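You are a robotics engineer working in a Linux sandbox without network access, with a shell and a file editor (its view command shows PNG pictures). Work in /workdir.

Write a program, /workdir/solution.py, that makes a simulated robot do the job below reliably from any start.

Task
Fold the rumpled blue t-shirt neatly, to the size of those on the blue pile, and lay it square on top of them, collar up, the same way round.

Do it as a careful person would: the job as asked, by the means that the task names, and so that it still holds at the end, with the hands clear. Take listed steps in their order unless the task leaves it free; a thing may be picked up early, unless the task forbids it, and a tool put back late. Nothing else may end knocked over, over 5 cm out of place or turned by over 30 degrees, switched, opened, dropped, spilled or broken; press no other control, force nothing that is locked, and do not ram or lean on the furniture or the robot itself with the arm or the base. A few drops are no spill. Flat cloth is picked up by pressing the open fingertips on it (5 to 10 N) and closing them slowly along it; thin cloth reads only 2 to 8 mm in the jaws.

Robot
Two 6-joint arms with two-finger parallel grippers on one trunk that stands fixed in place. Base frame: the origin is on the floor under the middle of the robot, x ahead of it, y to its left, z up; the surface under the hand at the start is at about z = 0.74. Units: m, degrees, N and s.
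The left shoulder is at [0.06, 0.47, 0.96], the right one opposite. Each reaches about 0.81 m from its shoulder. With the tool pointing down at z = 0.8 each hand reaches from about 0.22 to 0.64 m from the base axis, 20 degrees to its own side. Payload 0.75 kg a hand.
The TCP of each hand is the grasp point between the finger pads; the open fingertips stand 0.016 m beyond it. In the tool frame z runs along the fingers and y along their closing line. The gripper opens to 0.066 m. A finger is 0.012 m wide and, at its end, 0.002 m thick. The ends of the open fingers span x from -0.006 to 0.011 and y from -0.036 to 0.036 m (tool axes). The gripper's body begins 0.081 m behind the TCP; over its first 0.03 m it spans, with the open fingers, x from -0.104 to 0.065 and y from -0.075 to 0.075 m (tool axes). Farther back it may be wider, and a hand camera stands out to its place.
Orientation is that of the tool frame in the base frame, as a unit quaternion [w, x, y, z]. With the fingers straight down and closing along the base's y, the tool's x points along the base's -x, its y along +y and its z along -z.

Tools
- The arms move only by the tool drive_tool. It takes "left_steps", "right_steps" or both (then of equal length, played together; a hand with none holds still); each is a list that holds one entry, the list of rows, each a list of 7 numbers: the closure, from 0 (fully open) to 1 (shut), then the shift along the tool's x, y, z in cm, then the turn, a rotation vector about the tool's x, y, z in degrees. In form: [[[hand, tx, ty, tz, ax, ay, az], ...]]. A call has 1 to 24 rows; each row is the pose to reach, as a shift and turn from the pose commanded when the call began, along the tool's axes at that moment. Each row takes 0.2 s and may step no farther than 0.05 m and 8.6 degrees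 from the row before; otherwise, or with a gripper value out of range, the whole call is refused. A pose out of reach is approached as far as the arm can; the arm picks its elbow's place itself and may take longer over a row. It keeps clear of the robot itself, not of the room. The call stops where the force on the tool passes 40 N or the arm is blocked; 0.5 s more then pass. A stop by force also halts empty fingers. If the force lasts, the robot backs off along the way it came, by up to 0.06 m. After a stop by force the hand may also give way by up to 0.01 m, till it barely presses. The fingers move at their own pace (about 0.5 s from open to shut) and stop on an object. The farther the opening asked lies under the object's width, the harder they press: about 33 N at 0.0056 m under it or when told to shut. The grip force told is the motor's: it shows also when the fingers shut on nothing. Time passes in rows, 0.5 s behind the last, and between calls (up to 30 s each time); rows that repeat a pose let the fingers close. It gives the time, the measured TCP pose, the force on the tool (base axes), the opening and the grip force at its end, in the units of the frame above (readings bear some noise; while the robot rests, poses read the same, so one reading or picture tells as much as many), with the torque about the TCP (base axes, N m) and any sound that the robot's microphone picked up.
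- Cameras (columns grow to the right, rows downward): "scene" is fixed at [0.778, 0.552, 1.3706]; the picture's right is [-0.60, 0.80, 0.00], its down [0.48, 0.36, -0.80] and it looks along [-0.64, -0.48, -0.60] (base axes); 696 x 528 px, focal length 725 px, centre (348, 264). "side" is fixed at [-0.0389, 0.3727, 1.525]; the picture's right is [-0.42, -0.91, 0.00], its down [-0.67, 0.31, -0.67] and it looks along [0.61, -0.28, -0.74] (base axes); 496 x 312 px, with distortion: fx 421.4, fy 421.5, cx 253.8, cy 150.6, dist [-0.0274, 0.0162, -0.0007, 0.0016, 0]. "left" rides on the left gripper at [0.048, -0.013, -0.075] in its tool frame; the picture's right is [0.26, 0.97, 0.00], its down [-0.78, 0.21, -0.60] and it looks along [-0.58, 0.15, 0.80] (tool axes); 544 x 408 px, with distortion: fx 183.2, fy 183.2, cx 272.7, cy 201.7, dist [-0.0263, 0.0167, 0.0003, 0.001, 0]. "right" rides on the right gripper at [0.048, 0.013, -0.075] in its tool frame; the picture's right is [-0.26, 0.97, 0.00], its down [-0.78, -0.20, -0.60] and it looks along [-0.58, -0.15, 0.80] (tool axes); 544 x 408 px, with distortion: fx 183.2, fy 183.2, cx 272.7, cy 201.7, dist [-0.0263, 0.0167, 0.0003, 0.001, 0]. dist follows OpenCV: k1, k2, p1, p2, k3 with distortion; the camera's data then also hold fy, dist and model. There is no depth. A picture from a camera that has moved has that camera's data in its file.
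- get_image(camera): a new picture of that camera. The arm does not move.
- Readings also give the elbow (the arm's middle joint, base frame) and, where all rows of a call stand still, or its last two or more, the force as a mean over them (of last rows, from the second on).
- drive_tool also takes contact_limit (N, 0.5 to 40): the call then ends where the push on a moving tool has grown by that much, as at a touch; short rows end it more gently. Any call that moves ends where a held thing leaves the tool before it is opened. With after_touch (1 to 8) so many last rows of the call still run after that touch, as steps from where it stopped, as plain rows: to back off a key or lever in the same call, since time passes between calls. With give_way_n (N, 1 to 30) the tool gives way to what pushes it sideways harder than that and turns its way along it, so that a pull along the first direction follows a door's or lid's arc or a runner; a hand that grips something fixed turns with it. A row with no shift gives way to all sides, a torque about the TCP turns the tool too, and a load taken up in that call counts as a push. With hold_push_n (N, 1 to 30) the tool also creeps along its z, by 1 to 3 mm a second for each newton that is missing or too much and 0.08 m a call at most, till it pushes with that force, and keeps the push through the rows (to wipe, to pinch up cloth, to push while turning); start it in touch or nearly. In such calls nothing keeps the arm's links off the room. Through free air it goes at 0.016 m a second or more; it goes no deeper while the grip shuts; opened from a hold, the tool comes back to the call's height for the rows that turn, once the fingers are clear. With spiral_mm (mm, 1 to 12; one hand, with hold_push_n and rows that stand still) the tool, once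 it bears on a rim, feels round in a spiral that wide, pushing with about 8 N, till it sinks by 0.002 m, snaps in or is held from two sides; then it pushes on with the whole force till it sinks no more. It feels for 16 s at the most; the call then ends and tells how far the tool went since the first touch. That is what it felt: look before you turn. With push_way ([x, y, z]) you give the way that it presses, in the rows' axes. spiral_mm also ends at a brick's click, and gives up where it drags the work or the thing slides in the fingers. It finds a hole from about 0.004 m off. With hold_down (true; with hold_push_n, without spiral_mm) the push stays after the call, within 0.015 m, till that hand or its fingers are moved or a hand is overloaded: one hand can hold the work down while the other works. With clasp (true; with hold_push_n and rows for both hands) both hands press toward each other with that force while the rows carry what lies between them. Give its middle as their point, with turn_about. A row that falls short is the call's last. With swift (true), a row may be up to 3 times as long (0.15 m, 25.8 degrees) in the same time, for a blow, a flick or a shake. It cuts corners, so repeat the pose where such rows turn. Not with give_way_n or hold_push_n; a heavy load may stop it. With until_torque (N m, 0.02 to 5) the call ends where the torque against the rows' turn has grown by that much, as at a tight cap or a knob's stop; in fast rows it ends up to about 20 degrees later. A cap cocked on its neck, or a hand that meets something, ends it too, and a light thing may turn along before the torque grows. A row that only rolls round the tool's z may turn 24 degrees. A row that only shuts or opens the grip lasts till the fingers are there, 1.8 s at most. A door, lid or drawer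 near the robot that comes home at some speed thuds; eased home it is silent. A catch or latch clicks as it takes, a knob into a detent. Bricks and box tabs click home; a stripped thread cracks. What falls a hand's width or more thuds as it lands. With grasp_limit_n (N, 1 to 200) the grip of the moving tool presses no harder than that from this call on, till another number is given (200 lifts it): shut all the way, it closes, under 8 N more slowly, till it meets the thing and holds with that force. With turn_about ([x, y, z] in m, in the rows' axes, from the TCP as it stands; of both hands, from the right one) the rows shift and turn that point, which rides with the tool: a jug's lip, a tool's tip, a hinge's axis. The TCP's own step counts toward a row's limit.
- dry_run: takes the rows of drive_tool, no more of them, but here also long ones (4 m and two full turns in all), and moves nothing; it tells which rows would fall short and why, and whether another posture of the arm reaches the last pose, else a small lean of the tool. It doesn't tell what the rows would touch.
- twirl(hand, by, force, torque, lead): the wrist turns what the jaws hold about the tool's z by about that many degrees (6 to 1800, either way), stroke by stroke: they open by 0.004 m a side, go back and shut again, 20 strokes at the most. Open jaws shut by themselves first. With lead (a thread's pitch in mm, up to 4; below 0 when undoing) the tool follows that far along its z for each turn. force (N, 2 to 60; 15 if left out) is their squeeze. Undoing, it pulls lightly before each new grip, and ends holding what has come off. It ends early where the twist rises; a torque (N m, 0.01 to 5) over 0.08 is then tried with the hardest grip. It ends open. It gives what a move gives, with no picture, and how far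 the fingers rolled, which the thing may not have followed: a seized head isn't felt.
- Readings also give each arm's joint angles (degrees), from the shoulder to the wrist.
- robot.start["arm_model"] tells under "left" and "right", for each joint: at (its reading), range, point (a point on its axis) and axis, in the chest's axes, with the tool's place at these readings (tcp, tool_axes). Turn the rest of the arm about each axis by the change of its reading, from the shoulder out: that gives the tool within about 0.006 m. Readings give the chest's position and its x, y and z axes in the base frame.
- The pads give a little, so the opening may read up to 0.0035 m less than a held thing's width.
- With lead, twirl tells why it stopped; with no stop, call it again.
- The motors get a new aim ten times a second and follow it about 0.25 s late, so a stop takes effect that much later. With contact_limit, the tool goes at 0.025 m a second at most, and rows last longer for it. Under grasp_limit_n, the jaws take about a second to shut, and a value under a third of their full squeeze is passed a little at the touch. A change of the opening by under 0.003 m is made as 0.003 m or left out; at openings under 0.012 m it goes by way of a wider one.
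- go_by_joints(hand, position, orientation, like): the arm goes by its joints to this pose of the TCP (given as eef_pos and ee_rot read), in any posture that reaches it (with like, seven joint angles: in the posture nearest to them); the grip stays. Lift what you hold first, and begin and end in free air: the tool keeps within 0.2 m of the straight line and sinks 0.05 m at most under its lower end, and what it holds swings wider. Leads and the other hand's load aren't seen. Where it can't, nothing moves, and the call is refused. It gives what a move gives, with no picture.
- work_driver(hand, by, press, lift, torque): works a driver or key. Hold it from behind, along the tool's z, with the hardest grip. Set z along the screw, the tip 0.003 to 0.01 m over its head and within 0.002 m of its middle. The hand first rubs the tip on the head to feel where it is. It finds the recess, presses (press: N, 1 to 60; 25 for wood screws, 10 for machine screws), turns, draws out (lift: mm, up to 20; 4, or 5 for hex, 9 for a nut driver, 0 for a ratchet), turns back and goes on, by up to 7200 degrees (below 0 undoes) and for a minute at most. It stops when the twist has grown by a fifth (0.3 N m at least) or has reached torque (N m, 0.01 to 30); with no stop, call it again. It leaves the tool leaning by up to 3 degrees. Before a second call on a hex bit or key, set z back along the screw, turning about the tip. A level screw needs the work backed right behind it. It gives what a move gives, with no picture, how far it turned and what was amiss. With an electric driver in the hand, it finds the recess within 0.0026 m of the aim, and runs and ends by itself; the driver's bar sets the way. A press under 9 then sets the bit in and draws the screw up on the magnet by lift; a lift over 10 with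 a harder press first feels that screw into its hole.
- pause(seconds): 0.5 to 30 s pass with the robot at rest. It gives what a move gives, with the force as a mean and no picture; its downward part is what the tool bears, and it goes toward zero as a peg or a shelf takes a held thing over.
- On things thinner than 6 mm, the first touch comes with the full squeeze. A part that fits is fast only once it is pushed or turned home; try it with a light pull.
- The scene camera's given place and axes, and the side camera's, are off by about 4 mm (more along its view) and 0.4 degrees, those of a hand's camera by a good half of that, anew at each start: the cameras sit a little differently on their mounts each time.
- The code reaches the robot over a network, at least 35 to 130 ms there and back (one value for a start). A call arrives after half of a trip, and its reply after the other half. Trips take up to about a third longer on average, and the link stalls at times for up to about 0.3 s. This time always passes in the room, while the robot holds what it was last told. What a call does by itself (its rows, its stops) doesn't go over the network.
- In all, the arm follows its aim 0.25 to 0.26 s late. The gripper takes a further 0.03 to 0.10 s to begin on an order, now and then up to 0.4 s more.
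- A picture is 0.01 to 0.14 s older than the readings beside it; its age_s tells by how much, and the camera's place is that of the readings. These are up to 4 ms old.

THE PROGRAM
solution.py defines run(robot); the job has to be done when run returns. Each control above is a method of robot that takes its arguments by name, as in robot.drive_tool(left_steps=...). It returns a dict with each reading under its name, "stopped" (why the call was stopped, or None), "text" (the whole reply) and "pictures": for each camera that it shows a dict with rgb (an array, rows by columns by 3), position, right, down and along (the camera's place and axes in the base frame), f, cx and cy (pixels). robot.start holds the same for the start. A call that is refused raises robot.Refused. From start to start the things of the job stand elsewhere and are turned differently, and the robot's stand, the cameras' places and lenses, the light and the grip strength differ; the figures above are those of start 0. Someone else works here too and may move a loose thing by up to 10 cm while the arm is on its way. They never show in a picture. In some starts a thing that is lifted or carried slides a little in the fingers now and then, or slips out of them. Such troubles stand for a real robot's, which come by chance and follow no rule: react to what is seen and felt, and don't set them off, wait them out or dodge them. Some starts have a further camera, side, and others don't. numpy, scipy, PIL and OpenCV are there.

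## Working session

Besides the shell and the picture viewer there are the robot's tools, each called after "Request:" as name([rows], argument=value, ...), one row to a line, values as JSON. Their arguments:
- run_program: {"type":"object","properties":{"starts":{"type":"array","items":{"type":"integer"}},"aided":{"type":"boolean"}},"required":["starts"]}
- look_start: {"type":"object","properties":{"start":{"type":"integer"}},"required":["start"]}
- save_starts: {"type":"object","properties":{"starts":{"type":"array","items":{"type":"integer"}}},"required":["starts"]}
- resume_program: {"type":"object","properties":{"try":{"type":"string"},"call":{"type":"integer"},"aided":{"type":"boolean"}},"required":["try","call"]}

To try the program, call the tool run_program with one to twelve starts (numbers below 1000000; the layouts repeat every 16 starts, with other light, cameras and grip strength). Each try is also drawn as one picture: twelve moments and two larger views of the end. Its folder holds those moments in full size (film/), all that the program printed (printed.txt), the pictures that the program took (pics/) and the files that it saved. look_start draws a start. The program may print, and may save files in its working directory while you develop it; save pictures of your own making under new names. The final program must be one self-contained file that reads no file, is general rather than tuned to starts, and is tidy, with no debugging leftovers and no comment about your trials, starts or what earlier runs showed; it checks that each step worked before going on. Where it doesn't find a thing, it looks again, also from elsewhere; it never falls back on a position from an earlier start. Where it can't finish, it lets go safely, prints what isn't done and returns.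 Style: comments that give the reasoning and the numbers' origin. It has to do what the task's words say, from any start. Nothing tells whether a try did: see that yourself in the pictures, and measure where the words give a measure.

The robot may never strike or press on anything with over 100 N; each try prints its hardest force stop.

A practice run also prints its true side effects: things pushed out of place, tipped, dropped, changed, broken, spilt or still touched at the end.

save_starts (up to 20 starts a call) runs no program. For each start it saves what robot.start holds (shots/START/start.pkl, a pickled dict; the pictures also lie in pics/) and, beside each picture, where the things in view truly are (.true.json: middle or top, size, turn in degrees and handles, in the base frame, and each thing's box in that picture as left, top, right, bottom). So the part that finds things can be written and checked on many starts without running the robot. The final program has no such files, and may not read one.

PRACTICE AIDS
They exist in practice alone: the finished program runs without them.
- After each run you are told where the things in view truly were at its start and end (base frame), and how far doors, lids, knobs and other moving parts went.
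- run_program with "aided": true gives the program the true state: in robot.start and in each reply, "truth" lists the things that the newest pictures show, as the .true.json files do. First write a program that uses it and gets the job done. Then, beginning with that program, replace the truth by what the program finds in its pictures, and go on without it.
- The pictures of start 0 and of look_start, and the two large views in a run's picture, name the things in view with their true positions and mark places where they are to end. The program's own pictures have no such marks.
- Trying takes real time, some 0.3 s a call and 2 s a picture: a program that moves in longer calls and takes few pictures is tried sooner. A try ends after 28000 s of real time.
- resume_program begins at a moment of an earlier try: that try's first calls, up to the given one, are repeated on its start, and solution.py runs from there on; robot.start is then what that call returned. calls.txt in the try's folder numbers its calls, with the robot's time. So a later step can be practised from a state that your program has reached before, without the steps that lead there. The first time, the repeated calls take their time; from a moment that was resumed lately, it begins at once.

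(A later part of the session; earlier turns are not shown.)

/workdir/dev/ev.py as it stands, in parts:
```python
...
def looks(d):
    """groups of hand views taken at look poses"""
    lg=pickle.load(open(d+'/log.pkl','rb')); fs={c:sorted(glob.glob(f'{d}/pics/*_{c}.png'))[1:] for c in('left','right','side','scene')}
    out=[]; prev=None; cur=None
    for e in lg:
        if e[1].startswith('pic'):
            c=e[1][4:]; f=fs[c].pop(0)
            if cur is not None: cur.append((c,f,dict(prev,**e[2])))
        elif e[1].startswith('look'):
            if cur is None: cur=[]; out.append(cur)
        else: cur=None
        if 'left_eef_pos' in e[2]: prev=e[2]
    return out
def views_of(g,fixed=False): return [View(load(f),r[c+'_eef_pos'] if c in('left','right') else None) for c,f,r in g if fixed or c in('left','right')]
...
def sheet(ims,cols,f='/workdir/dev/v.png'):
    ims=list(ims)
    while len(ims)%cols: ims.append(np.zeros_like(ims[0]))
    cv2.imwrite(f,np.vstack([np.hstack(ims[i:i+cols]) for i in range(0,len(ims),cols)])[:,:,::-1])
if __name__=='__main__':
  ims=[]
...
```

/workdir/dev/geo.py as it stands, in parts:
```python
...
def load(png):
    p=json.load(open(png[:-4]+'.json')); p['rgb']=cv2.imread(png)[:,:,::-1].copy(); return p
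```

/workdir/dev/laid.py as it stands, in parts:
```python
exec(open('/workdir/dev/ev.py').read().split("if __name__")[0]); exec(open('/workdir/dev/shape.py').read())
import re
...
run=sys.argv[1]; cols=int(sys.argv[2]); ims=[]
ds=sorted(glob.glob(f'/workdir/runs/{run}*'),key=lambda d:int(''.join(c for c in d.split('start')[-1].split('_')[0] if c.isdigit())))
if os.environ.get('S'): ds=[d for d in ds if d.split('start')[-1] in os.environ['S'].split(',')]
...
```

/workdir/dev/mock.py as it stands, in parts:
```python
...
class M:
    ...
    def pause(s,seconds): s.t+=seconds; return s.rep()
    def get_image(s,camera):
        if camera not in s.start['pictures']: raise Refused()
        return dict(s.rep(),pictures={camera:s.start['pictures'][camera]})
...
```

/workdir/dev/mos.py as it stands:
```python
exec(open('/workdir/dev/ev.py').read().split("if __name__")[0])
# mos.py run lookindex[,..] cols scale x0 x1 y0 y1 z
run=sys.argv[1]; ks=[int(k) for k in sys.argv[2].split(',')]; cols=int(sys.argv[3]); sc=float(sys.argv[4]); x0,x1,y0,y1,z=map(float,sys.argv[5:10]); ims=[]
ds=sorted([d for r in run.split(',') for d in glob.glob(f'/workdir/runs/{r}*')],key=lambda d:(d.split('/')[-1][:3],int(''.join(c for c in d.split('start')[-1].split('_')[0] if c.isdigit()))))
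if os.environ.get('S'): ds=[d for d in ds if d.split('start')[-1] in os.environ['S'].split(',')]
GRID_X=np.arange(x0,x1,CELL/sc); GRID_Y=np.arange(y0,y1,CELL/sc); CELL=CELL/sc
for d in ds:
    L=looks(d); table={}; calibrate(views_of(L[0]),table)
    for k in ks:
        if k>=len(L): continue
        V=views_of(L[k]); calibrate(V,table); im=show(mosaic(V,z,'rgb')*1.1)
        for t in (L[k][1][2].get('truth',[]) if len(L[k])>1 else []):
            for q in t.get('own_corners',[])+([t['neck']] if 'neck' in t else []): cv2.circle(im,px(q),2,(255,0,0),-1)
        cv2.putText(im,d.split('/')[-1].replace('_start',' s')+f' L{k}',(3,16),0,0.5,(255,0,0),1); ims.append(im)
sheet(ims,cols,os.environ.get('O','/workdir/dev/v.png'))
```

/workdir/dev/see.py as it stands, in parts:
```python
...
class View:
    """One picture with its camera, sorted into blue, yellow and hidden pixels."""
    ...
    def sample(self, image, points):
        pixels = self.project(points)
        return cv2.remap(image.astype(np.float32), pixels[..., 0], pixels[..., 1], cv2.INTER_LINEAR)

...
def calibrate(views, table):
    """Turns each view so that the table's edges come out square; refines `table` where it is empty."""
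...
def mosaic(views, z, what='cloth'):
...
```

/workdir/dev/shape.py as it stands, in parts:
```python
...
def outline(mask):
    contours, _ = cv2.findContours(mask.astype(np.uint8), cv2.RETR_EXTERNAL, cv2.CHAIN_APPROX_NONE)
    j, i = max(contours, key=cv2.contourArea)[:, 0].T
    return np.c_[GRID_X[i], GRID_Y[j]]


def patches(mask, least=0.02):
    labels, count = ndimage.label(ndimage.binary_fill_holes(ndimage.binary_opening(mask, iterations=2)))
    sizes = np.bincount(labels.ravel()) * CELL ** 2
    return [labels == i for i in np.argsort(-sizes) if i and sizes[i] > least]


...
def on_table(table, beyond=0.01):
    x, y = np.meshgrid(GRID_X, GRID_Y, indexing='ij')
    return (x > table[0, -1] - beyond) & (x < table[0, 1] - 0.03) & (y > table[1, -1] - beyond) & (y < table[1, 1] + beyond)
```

View /workdir/dev/v.png

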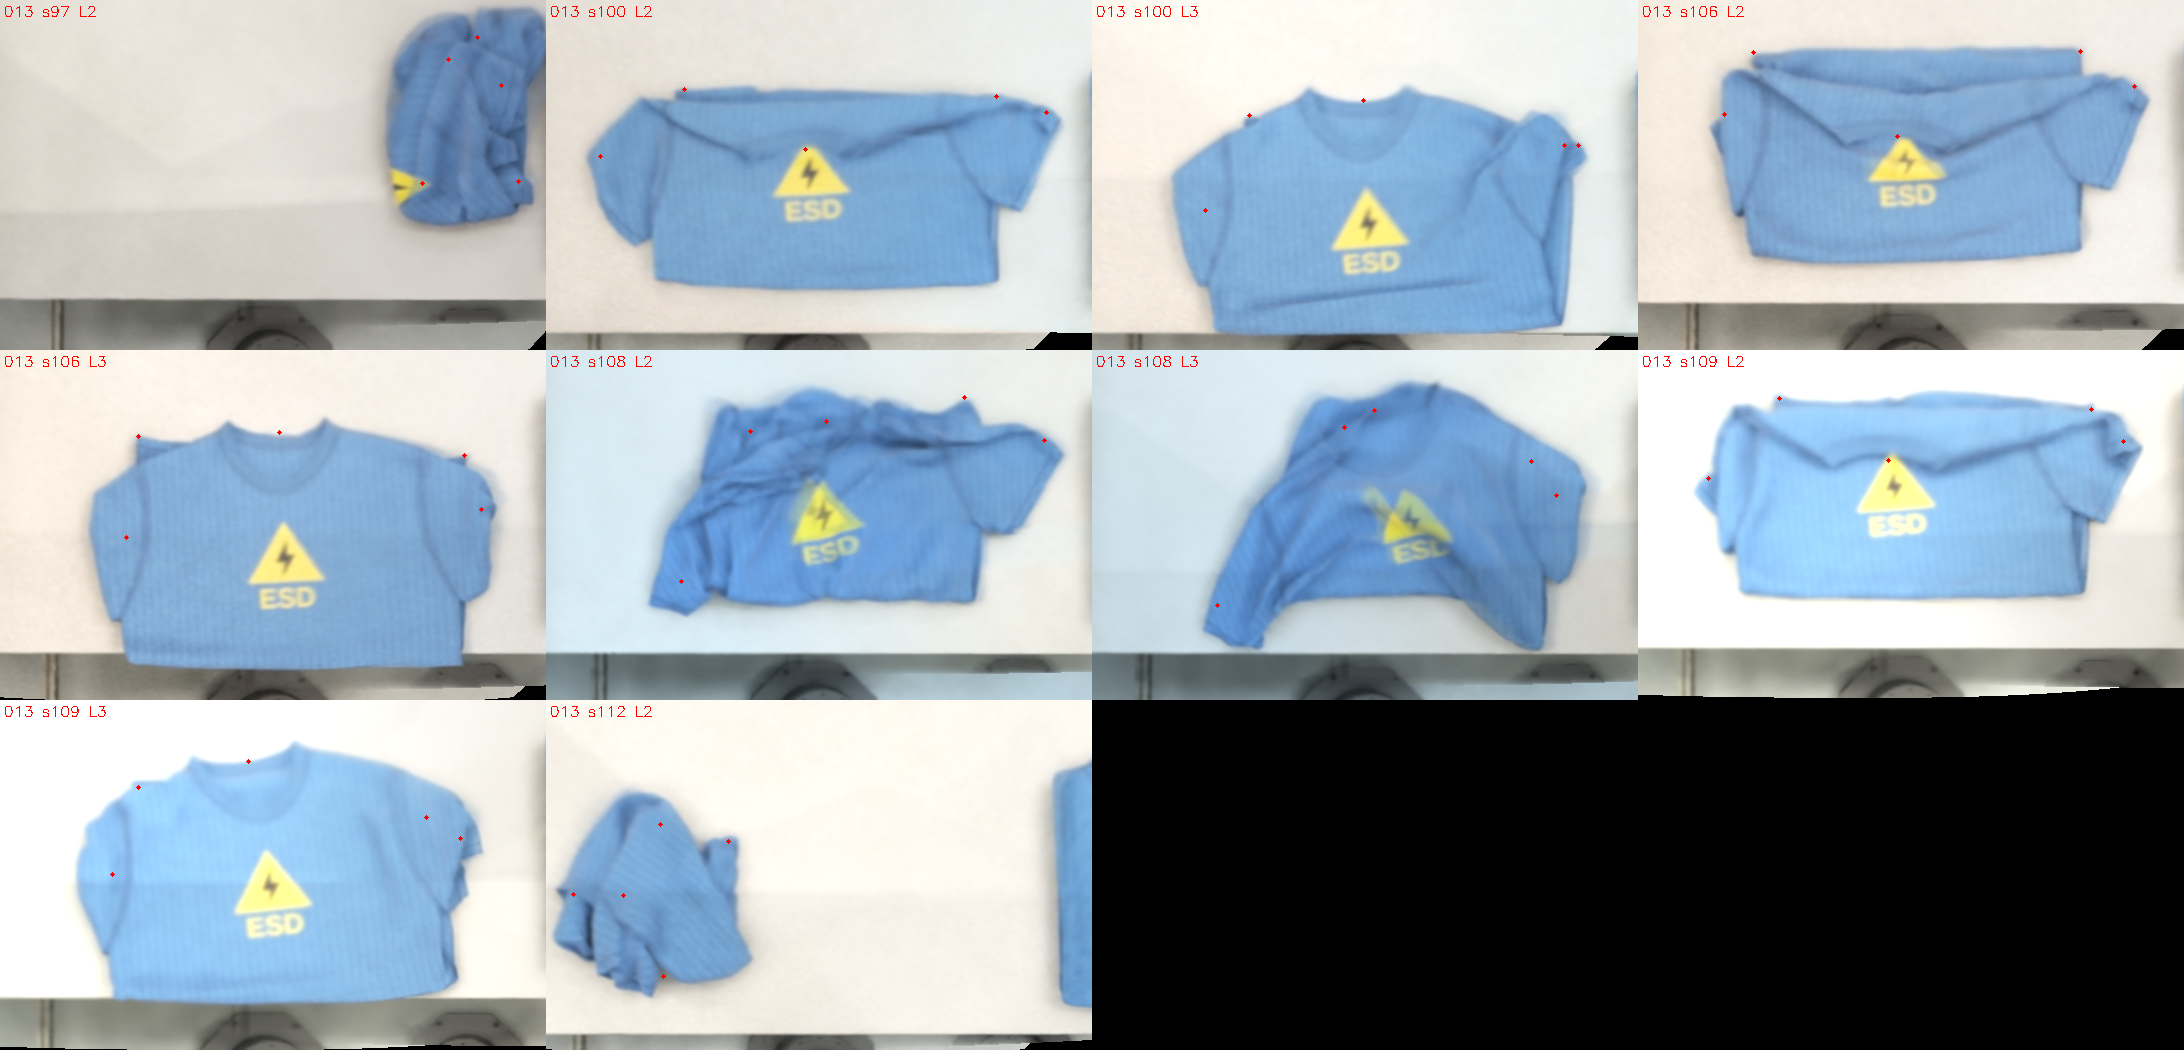

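View /workdir/dev/v2.png

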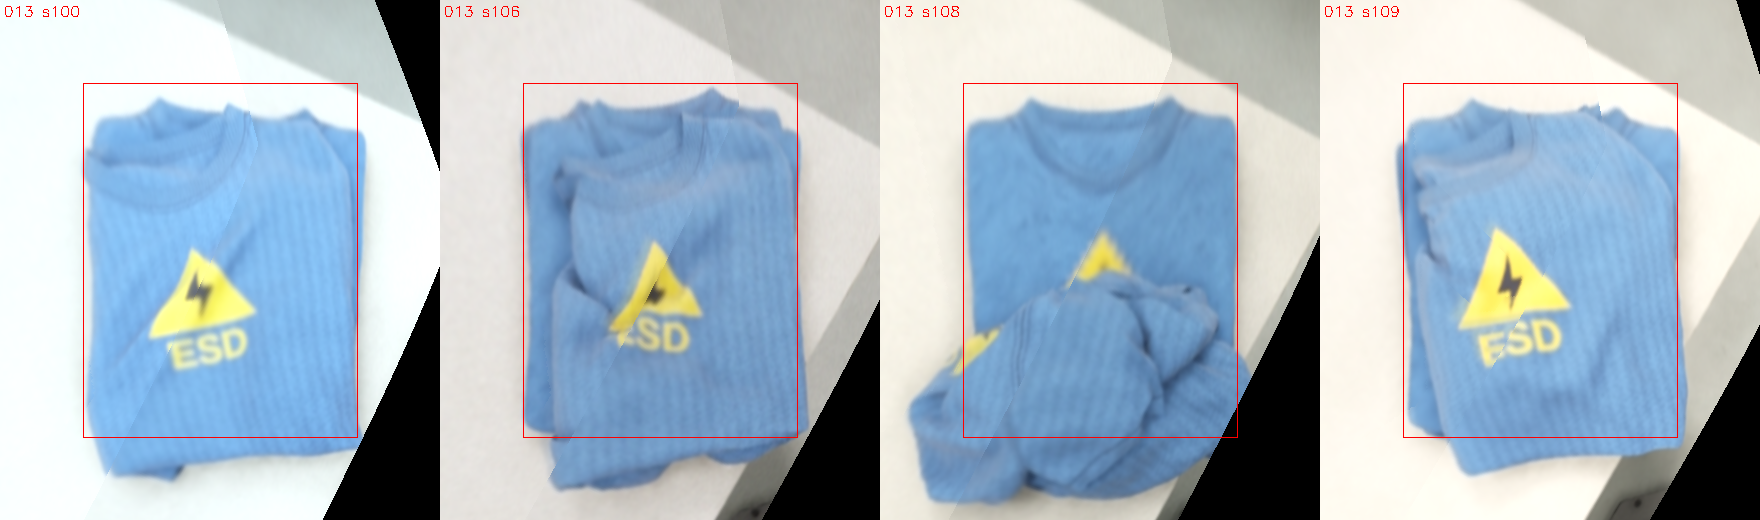

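```bash
cd /workdir; cp solution.py dev/sol_e11.py; cat > solution.py <<'E'
import time
def run(robot):
    print('begin', time.time())
    for _ in range(3):
        robot.get_image(camera='left')
    robot.pause(seconds=2)
    print('end', time.time())
E
```

```text
(no output)
```

Request:
run_program(starts=[0], aided=true)

```text
start 0: the program ran to its end; ended at 3 s after 4 calls; force stops 0; side effects: none; picture: runs/014_start0/film.png
truly, at the start (base frame, m): blue t-shirt middle [0.421, 0.17, 0.758], its own corners (two of the hem, then the upper outer ends) [[0.475, 0.498, 0.742], [0.5, 0.479, 0.742], [0.412, -0.069, 0.741], [0.47, -0.061, 0.761]], the middle of its top edge [0.34, 0.13, 0.741], 31% lying open; folded blue t-shirt middle [0.462, -0.291, 0.769], turned -89.0 degrees; folded blue t-shirt middle [0.48, -0.298, 0.749], turned -91.0 degrees
truly, at the end (base frame, m): blue t-shirt middle [0.421, 0.17, 0.758], its own corners (two of the hem, then the upper outer ends) [[0.475, 0.498, 0.742], [0.5, 0.479, 0.742], [0.412, -0.069, 0.741], [0.47, -0.061, 0.761]], the middle of its top edge [0.34, 0.13, 0.741], 31% lying open; folded blue t-shirt middle [0.462, -0.291, 0.769], turned -89.0 degrees; folded blue t-shirt middle [0.48, -0.298, 0.749], turned -91.0 degrees
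begin 1798100008.9621732
end 1798100014.2915916
```

Request:
run_program(starts=[1], aided=true)

```text
start 1: the program ran to its end; ended at 3 s after 4 calls; force stops 0; side effects: none; picture: runs/015_start1/film.png
truly, at the start (base frame, m): blue t-shirt middle [0.511, 0.127, 0.758], its own corners (two of the hem, then the upper outer ends) [[0.61, 0.444, 0.742], [0.633, 0.422, 0.742], [0.469, -0.108, 0.741], [0.527, -0.109, 0.761]], the middle of its top edge [0.426, 0.099, 0.741], 31% lying open
truly, at the end (base frame, m): blue t-shirt middle [0.511, 0.127, 0.758], its own corners (two of the hem, then the upper outer ends) [[0.61, 0.444, 0.742], [0.633, 0.422, 0.742], [0.469, -0.108, 0.741], [0.527, -0.109, 0.761]], the middle of its top edge [0.426, 0.099, 0.741], 31% lying open
begin 1798100052.2599459
end 1798100057.5380714
```

```bash
cd /workdir; cp dev/sol_e11.py solution.py; cat > dev/hov.py <<'E'
exec(open('/workdir/dev/ev.py').read().split("if __name__")[0]); exec(open('/workdir/dev/shape.py').read())
# hov.py run pinchindex hand : close-up before a pinch, projected, with the survey outline
run=sys.argv[1]; ks=[int(k) for k in sys.argv[2].split(',')]; ims=[]
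ds=sorted(glob.glob(f'/workdir/runs/{run}*'),key=lambda d:int(d.split('start')[-1]))
def closeups(d):
    lg=pickle.load(open(d+'/log.pkl','rb')); fs={c:sorted(glob.glob(f'{d}/pics/*_{c}.png'))[1:] for c in('left','right','side','scene')}
    out=[]; prev=None; name=None; nl=-1; inlook=False
    for e in lg:
        if e[1].startswith('pic'):
            c=e[1][4:]; f=fs[c].pop(0)
            if name=='down': out.append((nl,c,f,prev,e[3][c]))
        else:
            if e[1].startswith('look') and not inlook: nl+=1
            inlook=e[1].startswith('look'); name=e[1].rstrip('*')
        if 'left_eef_pos' in e[2]: prev=e[2]
    return out
for d in ds:
    L=looks(d); table={}; calibrate(views_of(L[0]),table); cu=closeups(d)
    for k in ks:
        if k>=len(cu): continue
        nl,c,f,r,cmd=cu[k]; V=views_of(L[nl]); calibrate(V,table)
        v=View(load(f),r[c+'_eef_pos']); calibrate([v],table); print(d[-8:],k,c,v.error.round(1),v.edges,[w.error.round(1).tolist() for w in V])
        R=Rotation.from_quat(np.roll(r[c+'_ee_rot'],-1)).as_matrix(); tip=np.array(r[c+'_eef_pos'])+0.016*R[:,2]
        s=0.0008; U,W=np.meshgrid(np.arange(0.14,-0.14,-s),np.arange(0.14,-0.14,-s),indexing='ij'); pts=np.stack([tip[0]+U,tip[1]+W,np.full_like(U,0.744)],-1)
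        im=np.clip(v.sample(v.rgb,pts),0,255).astype(np.uint8).copy()
        m=(mosaic(V,0.746)*on_table(table)>0.5)
        for p in patches(m):
            for q in outline(p): cv2.circle(im,(int((0.14-(q[1]-tip[1]))/s),int((0.14-(q[0]-tip[0]))/s)),1,(255,0,0),-1)
        cv2.drawMarker(im,(175,175),(0,255,0),0,10,1)
        cv2.putText(im,d.split('start')[-1]+f' {k} {c}',(3,16),0,0.5,(255,0,0),1); ims.append(im)
sheet(ims,int(sys.argv[3]))
E
python dev/hov.py 013 0,1,2,3,4 5
```

```text
_start97 0 left [-4.   1.7  0.6] {(0, 1): (47, np.float64(0.1))} [[-2.8, 3.2, 2.4], [1.7, -1.8, 1.4], [-3.2, 3.4, 1.9], [0.8, -2.3, 1.7]]
_start97 1 right [0. 0. 0.] {} [[-2.8, 3.2, 2.4], [1.7, -1.8, 1.4], [-3.2, 3.4, 1.9], [0.8, -2.3, 1.7]]
_start97 2 left [1.6 4.9 1.1] {(0, -1): (80, np.float64(0.3))} [[-2.7, 3.0, 2.3], [-1.2, 3.9, 2.7]]
start100 0 left [ 0.9  0.2 -0.1] {(1, 1): (46, np.float64(0.1))} [[0.6, -0.2, -0.7], [3.5, -0.6, -2.5], [0.7, 0.5, -0.2], [3.5, -1.0, -0.8]]
start100 1 right [0. 0. 0.] {} [[0.6, -0.2, -0.7], [3.5, -0.6, -2.5], [0.7, 0.5, -0.2], [3.5, -1.0, -0.8]]
start100 2 left [0. 0. 0.] {} [[0.0, 0.0, 0.0], [0.6, -0.2, -0.8]]
start100 3 left [0. 0. 0.] {} [[0.6, -0.2, -0.9], [3.5, -0.4, -2.5], [0.7, 0.3, -0.3], [3.5, -1.0, -0.8]]
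start100 4 right [0.  3.2 0. ] {(0, -1): (161, np.float64(0.4))} [[0.6, -0.2, -0.9], [3.5, -0.4, -2.5], [0.7, 0.3, -0.3], [3.5, -1.0, -0.8]]
start106 0 left [0. 0. 0.] {} [[-0.9, -0.3, -0.7], [-2.4, -1.1, 1.1], [-0.3, -0.6, -0.9], [-2.5, -0.6, 0.4]]
start106 1 right [0. 0. 0.] {} [[-0.9, -0.3, -0.7], [-2.4, -1.1, 1.1], [-0.3, -0.6, -0.9], [-2.5, -0.6, 0.4]]
start106 2 left [0. 0. 0.] {} [[-0.2, -0.6, -1.2], [-0.5, 0.1, -0.8]]
start106 3 left [-0.   4.5 -0.1] {(0, -1): (183, np.float64(0.3))} [[-0.9, -0.3, -0.7], [-2.4, -1.1, 1.1], [-0.3, -0.7, -0.9], [-2.5, -0.6, 0.4]]
start106 4 right [ 0.5 -1.5  0.6] {(0, -1): (173, np.float64(0.3))} [[-0.9, -0.3, -0.7], [-2.4, -1.1, 1.1], [-0.3, -0.7, -0.9], [-2.5, -0.6, 0.4]]
start108 0 left [0. 0. 0.] {} [[-6.5, 5.6, 1.1], [-3.6, -1.8, 1.7], [-5.8, 6.0, 0.4], [-3.7, -1.1, -0.1]]
start108 1 right [0. 0. 0.] {} [[-6.5, 5.6, 1.1], [-3.6, -1.8, 1.7], [-5.8, 6.0, 0.4], [-3.7, -1.1, -0.1]]
start108 2 left [0.9 8.7 0.7] {(0, -1): (126, np.float64(0.2))} [[-6.6, 5.1, 1.0], [-3.2, 7.4, 1.6]]
start108 3 left [2.  5.2 7.6] {(0, -1): (154, np.float64(0.5))} [[-6.6, 5.4, 1.1], [-3.6, -1.8, 1.6], [-5.7, 5.9, 0.3], [-3.7, -1.3, 0.1]]
start108 4 right [ 1.2 -0.8  1.8] {(0, -1): (184, np.float64(0.3))} [[-6.6, 5.4, 1.1], [-3.6, -1.8, 1.6], [-5.7, 5.9, 0.3], [-3.7, -1.3, 0.1]]
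start109 0 left [0. 0. 0.] {} [[0.6, -1.6, -0.1], [2.5, 0.6, -1.5], [0.4, -1.3, 0.2], [2.6, 0.0, -0.3]]
start109 1 right [0. 0. 0.] {} [[0.6, -1.6, -0.1], [2.5, 0.6, -1.5], [0.4, -1.3, 0.2], [2.6, 0.0, -0.3]]
start109 2 left [0. 0. 0.] {} [[-0.0, -1.5, -0.0], [-0.2, -1.3, -0.2]]
start109 3 left [-0.2 -1.7 -0.3] {(0, -1): (183, np.float64(0.3))} [[0.6, -1.5, -0.1], [2.6, 0.6, -1.5], [0.4, -1.3, 0.1], [2.6, 0.1, -0.3]]
start109 4 right [-0.3  2.8 -0.5] {(0, -1): (169, np.float64(0.2))} [[0.6, -1.5, -0.1], [2.6, 0.6, -1.5], [0.4, -1.3, 0.1], [2.6, 0.1, -0.3]]
start112 0 left [0. 0. 0.] {} [[0.9, -0.5, -1.5], [-0.9, 2.4, 2.6], [1.3, -0.2, -0.9], [-1.4, 2.2, 3.0]]
start112 1 right [-1.7  2.3  0.2] {(0, 1): (58, np.float64(0.1))} [[0.9, -0.5, -1.5], [-0.9, 2.4, 2.6], [1.3, -0.2, -0.9], [-1.4, 2.2, 3.0]]
start112 2 left [0. 0. 0.] {} [[0.0, 0.0, 0.0], [0.5, -0.8, -1.6]]
```

View /workdir/dev/v.png

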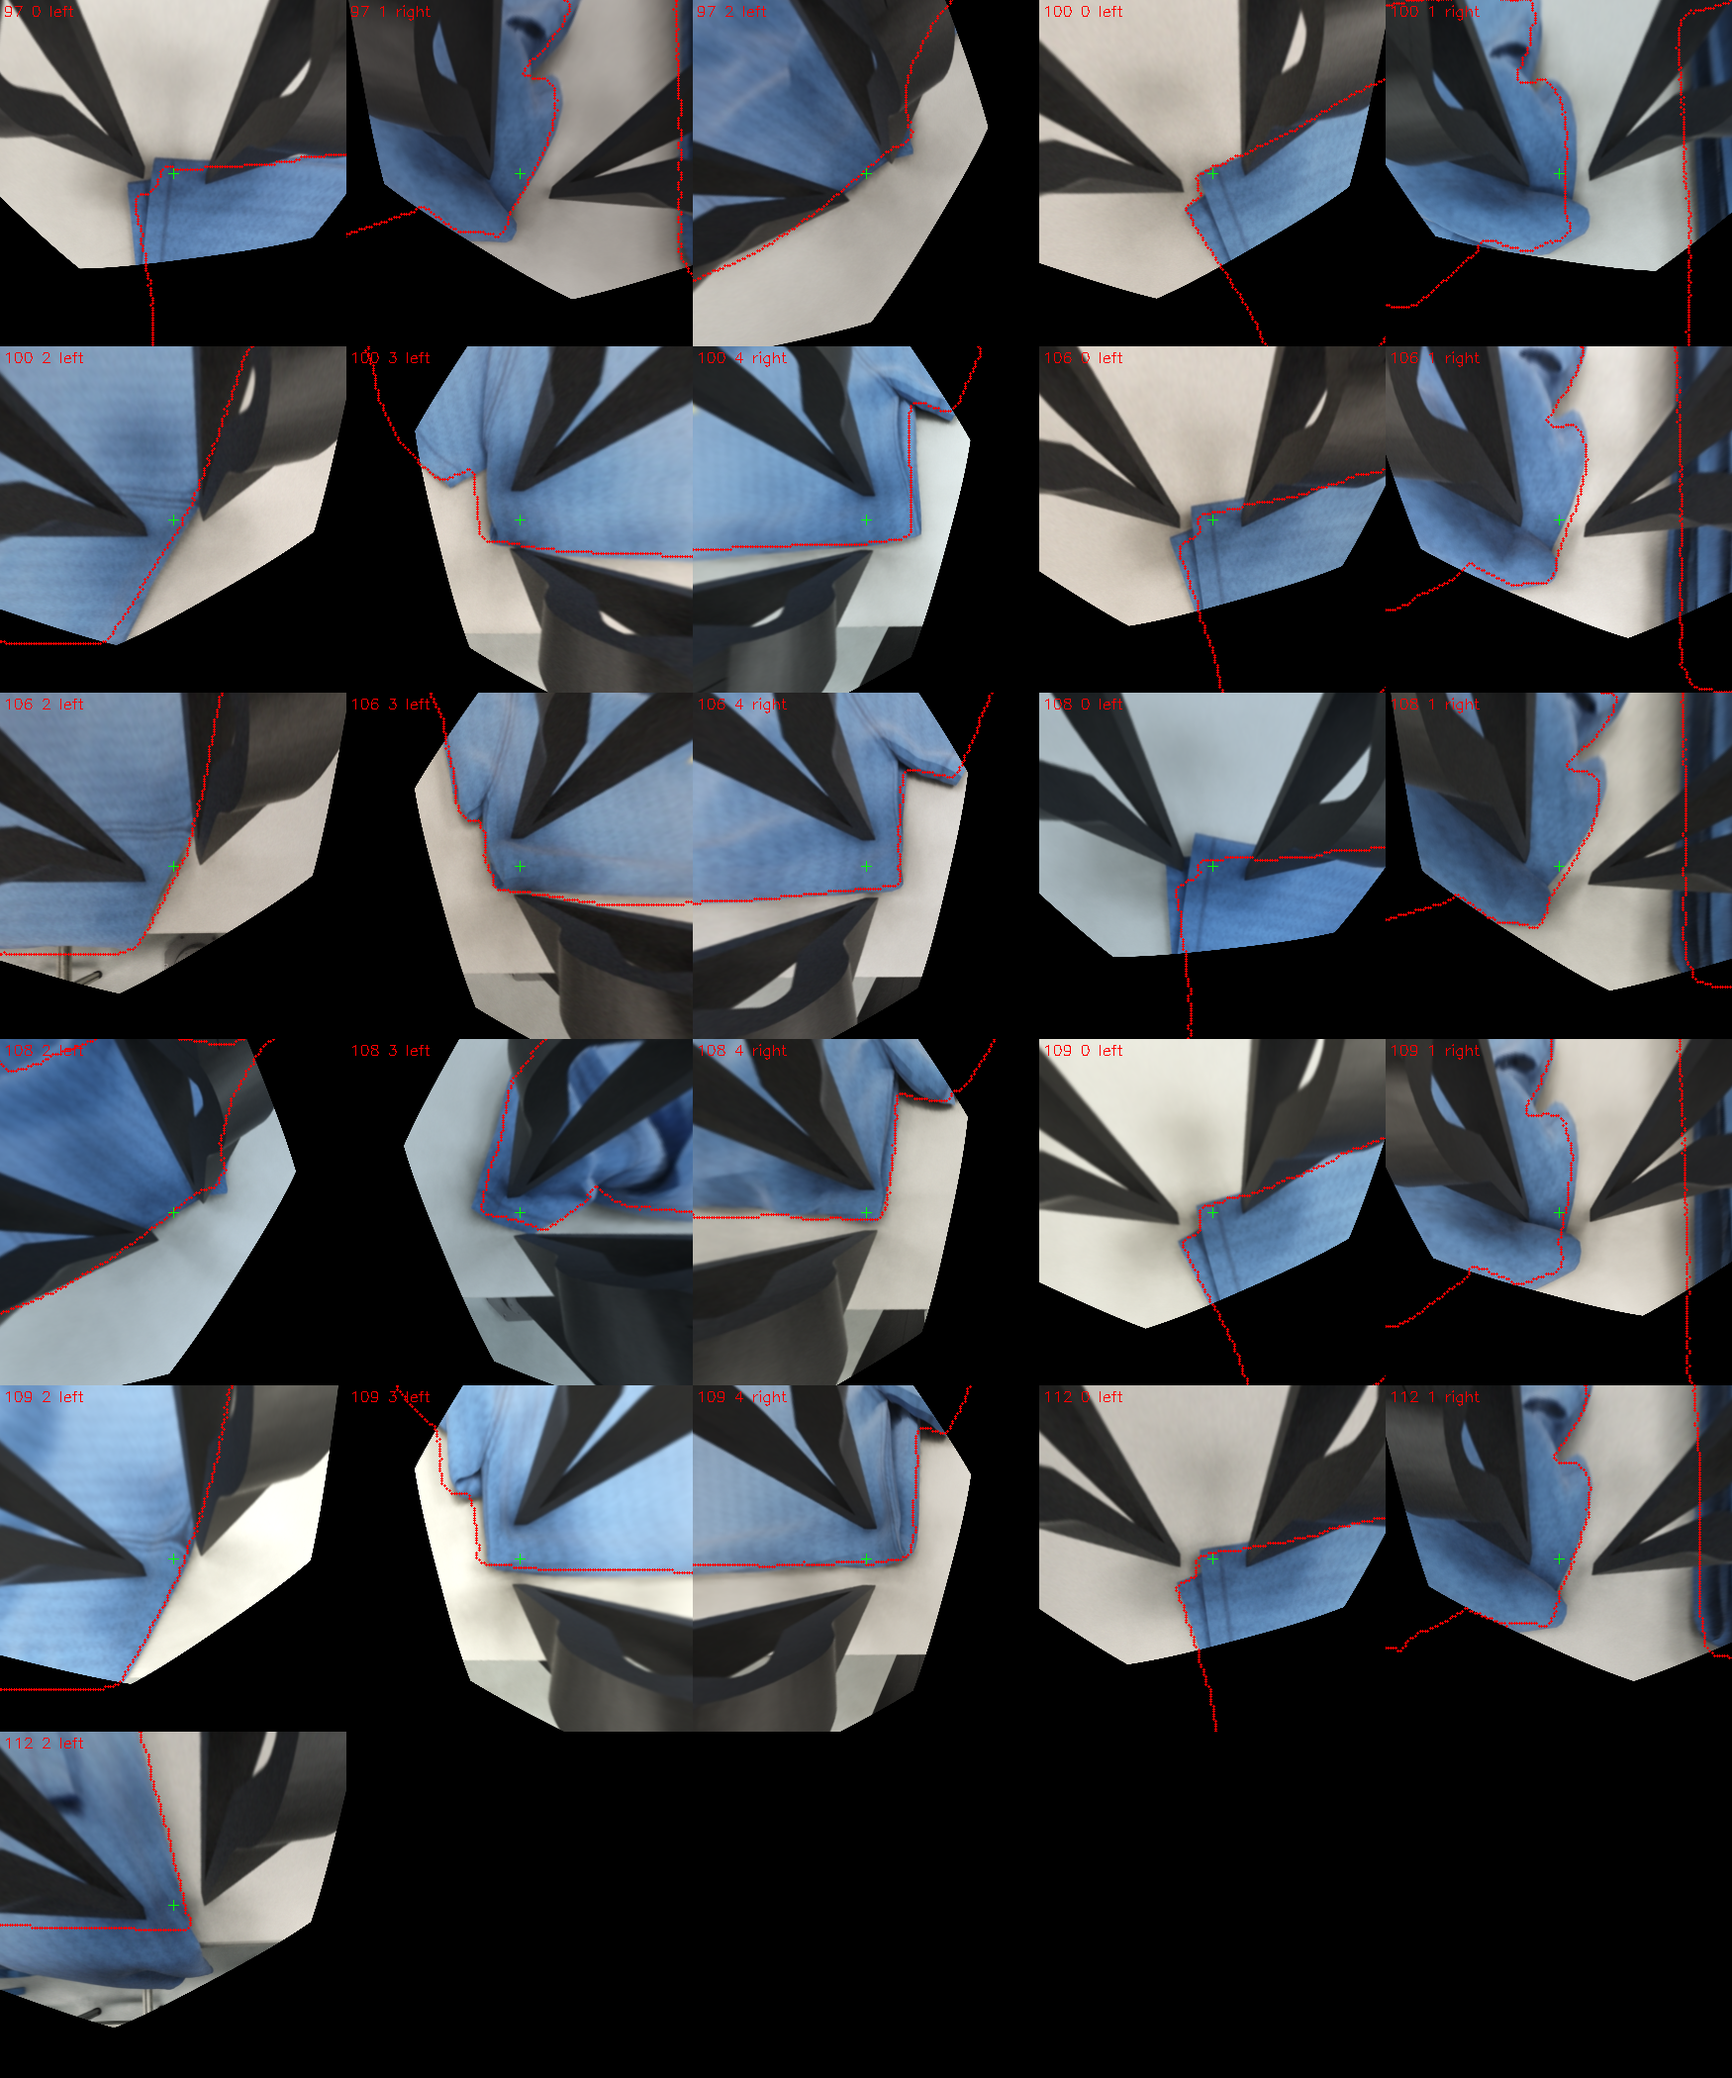

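```bash
cd /workdir; python dev/mos.py 012,013 1 6 0.85 0.18 0.86 -0.25 0.66 0.744
```

```text
(no output)
```

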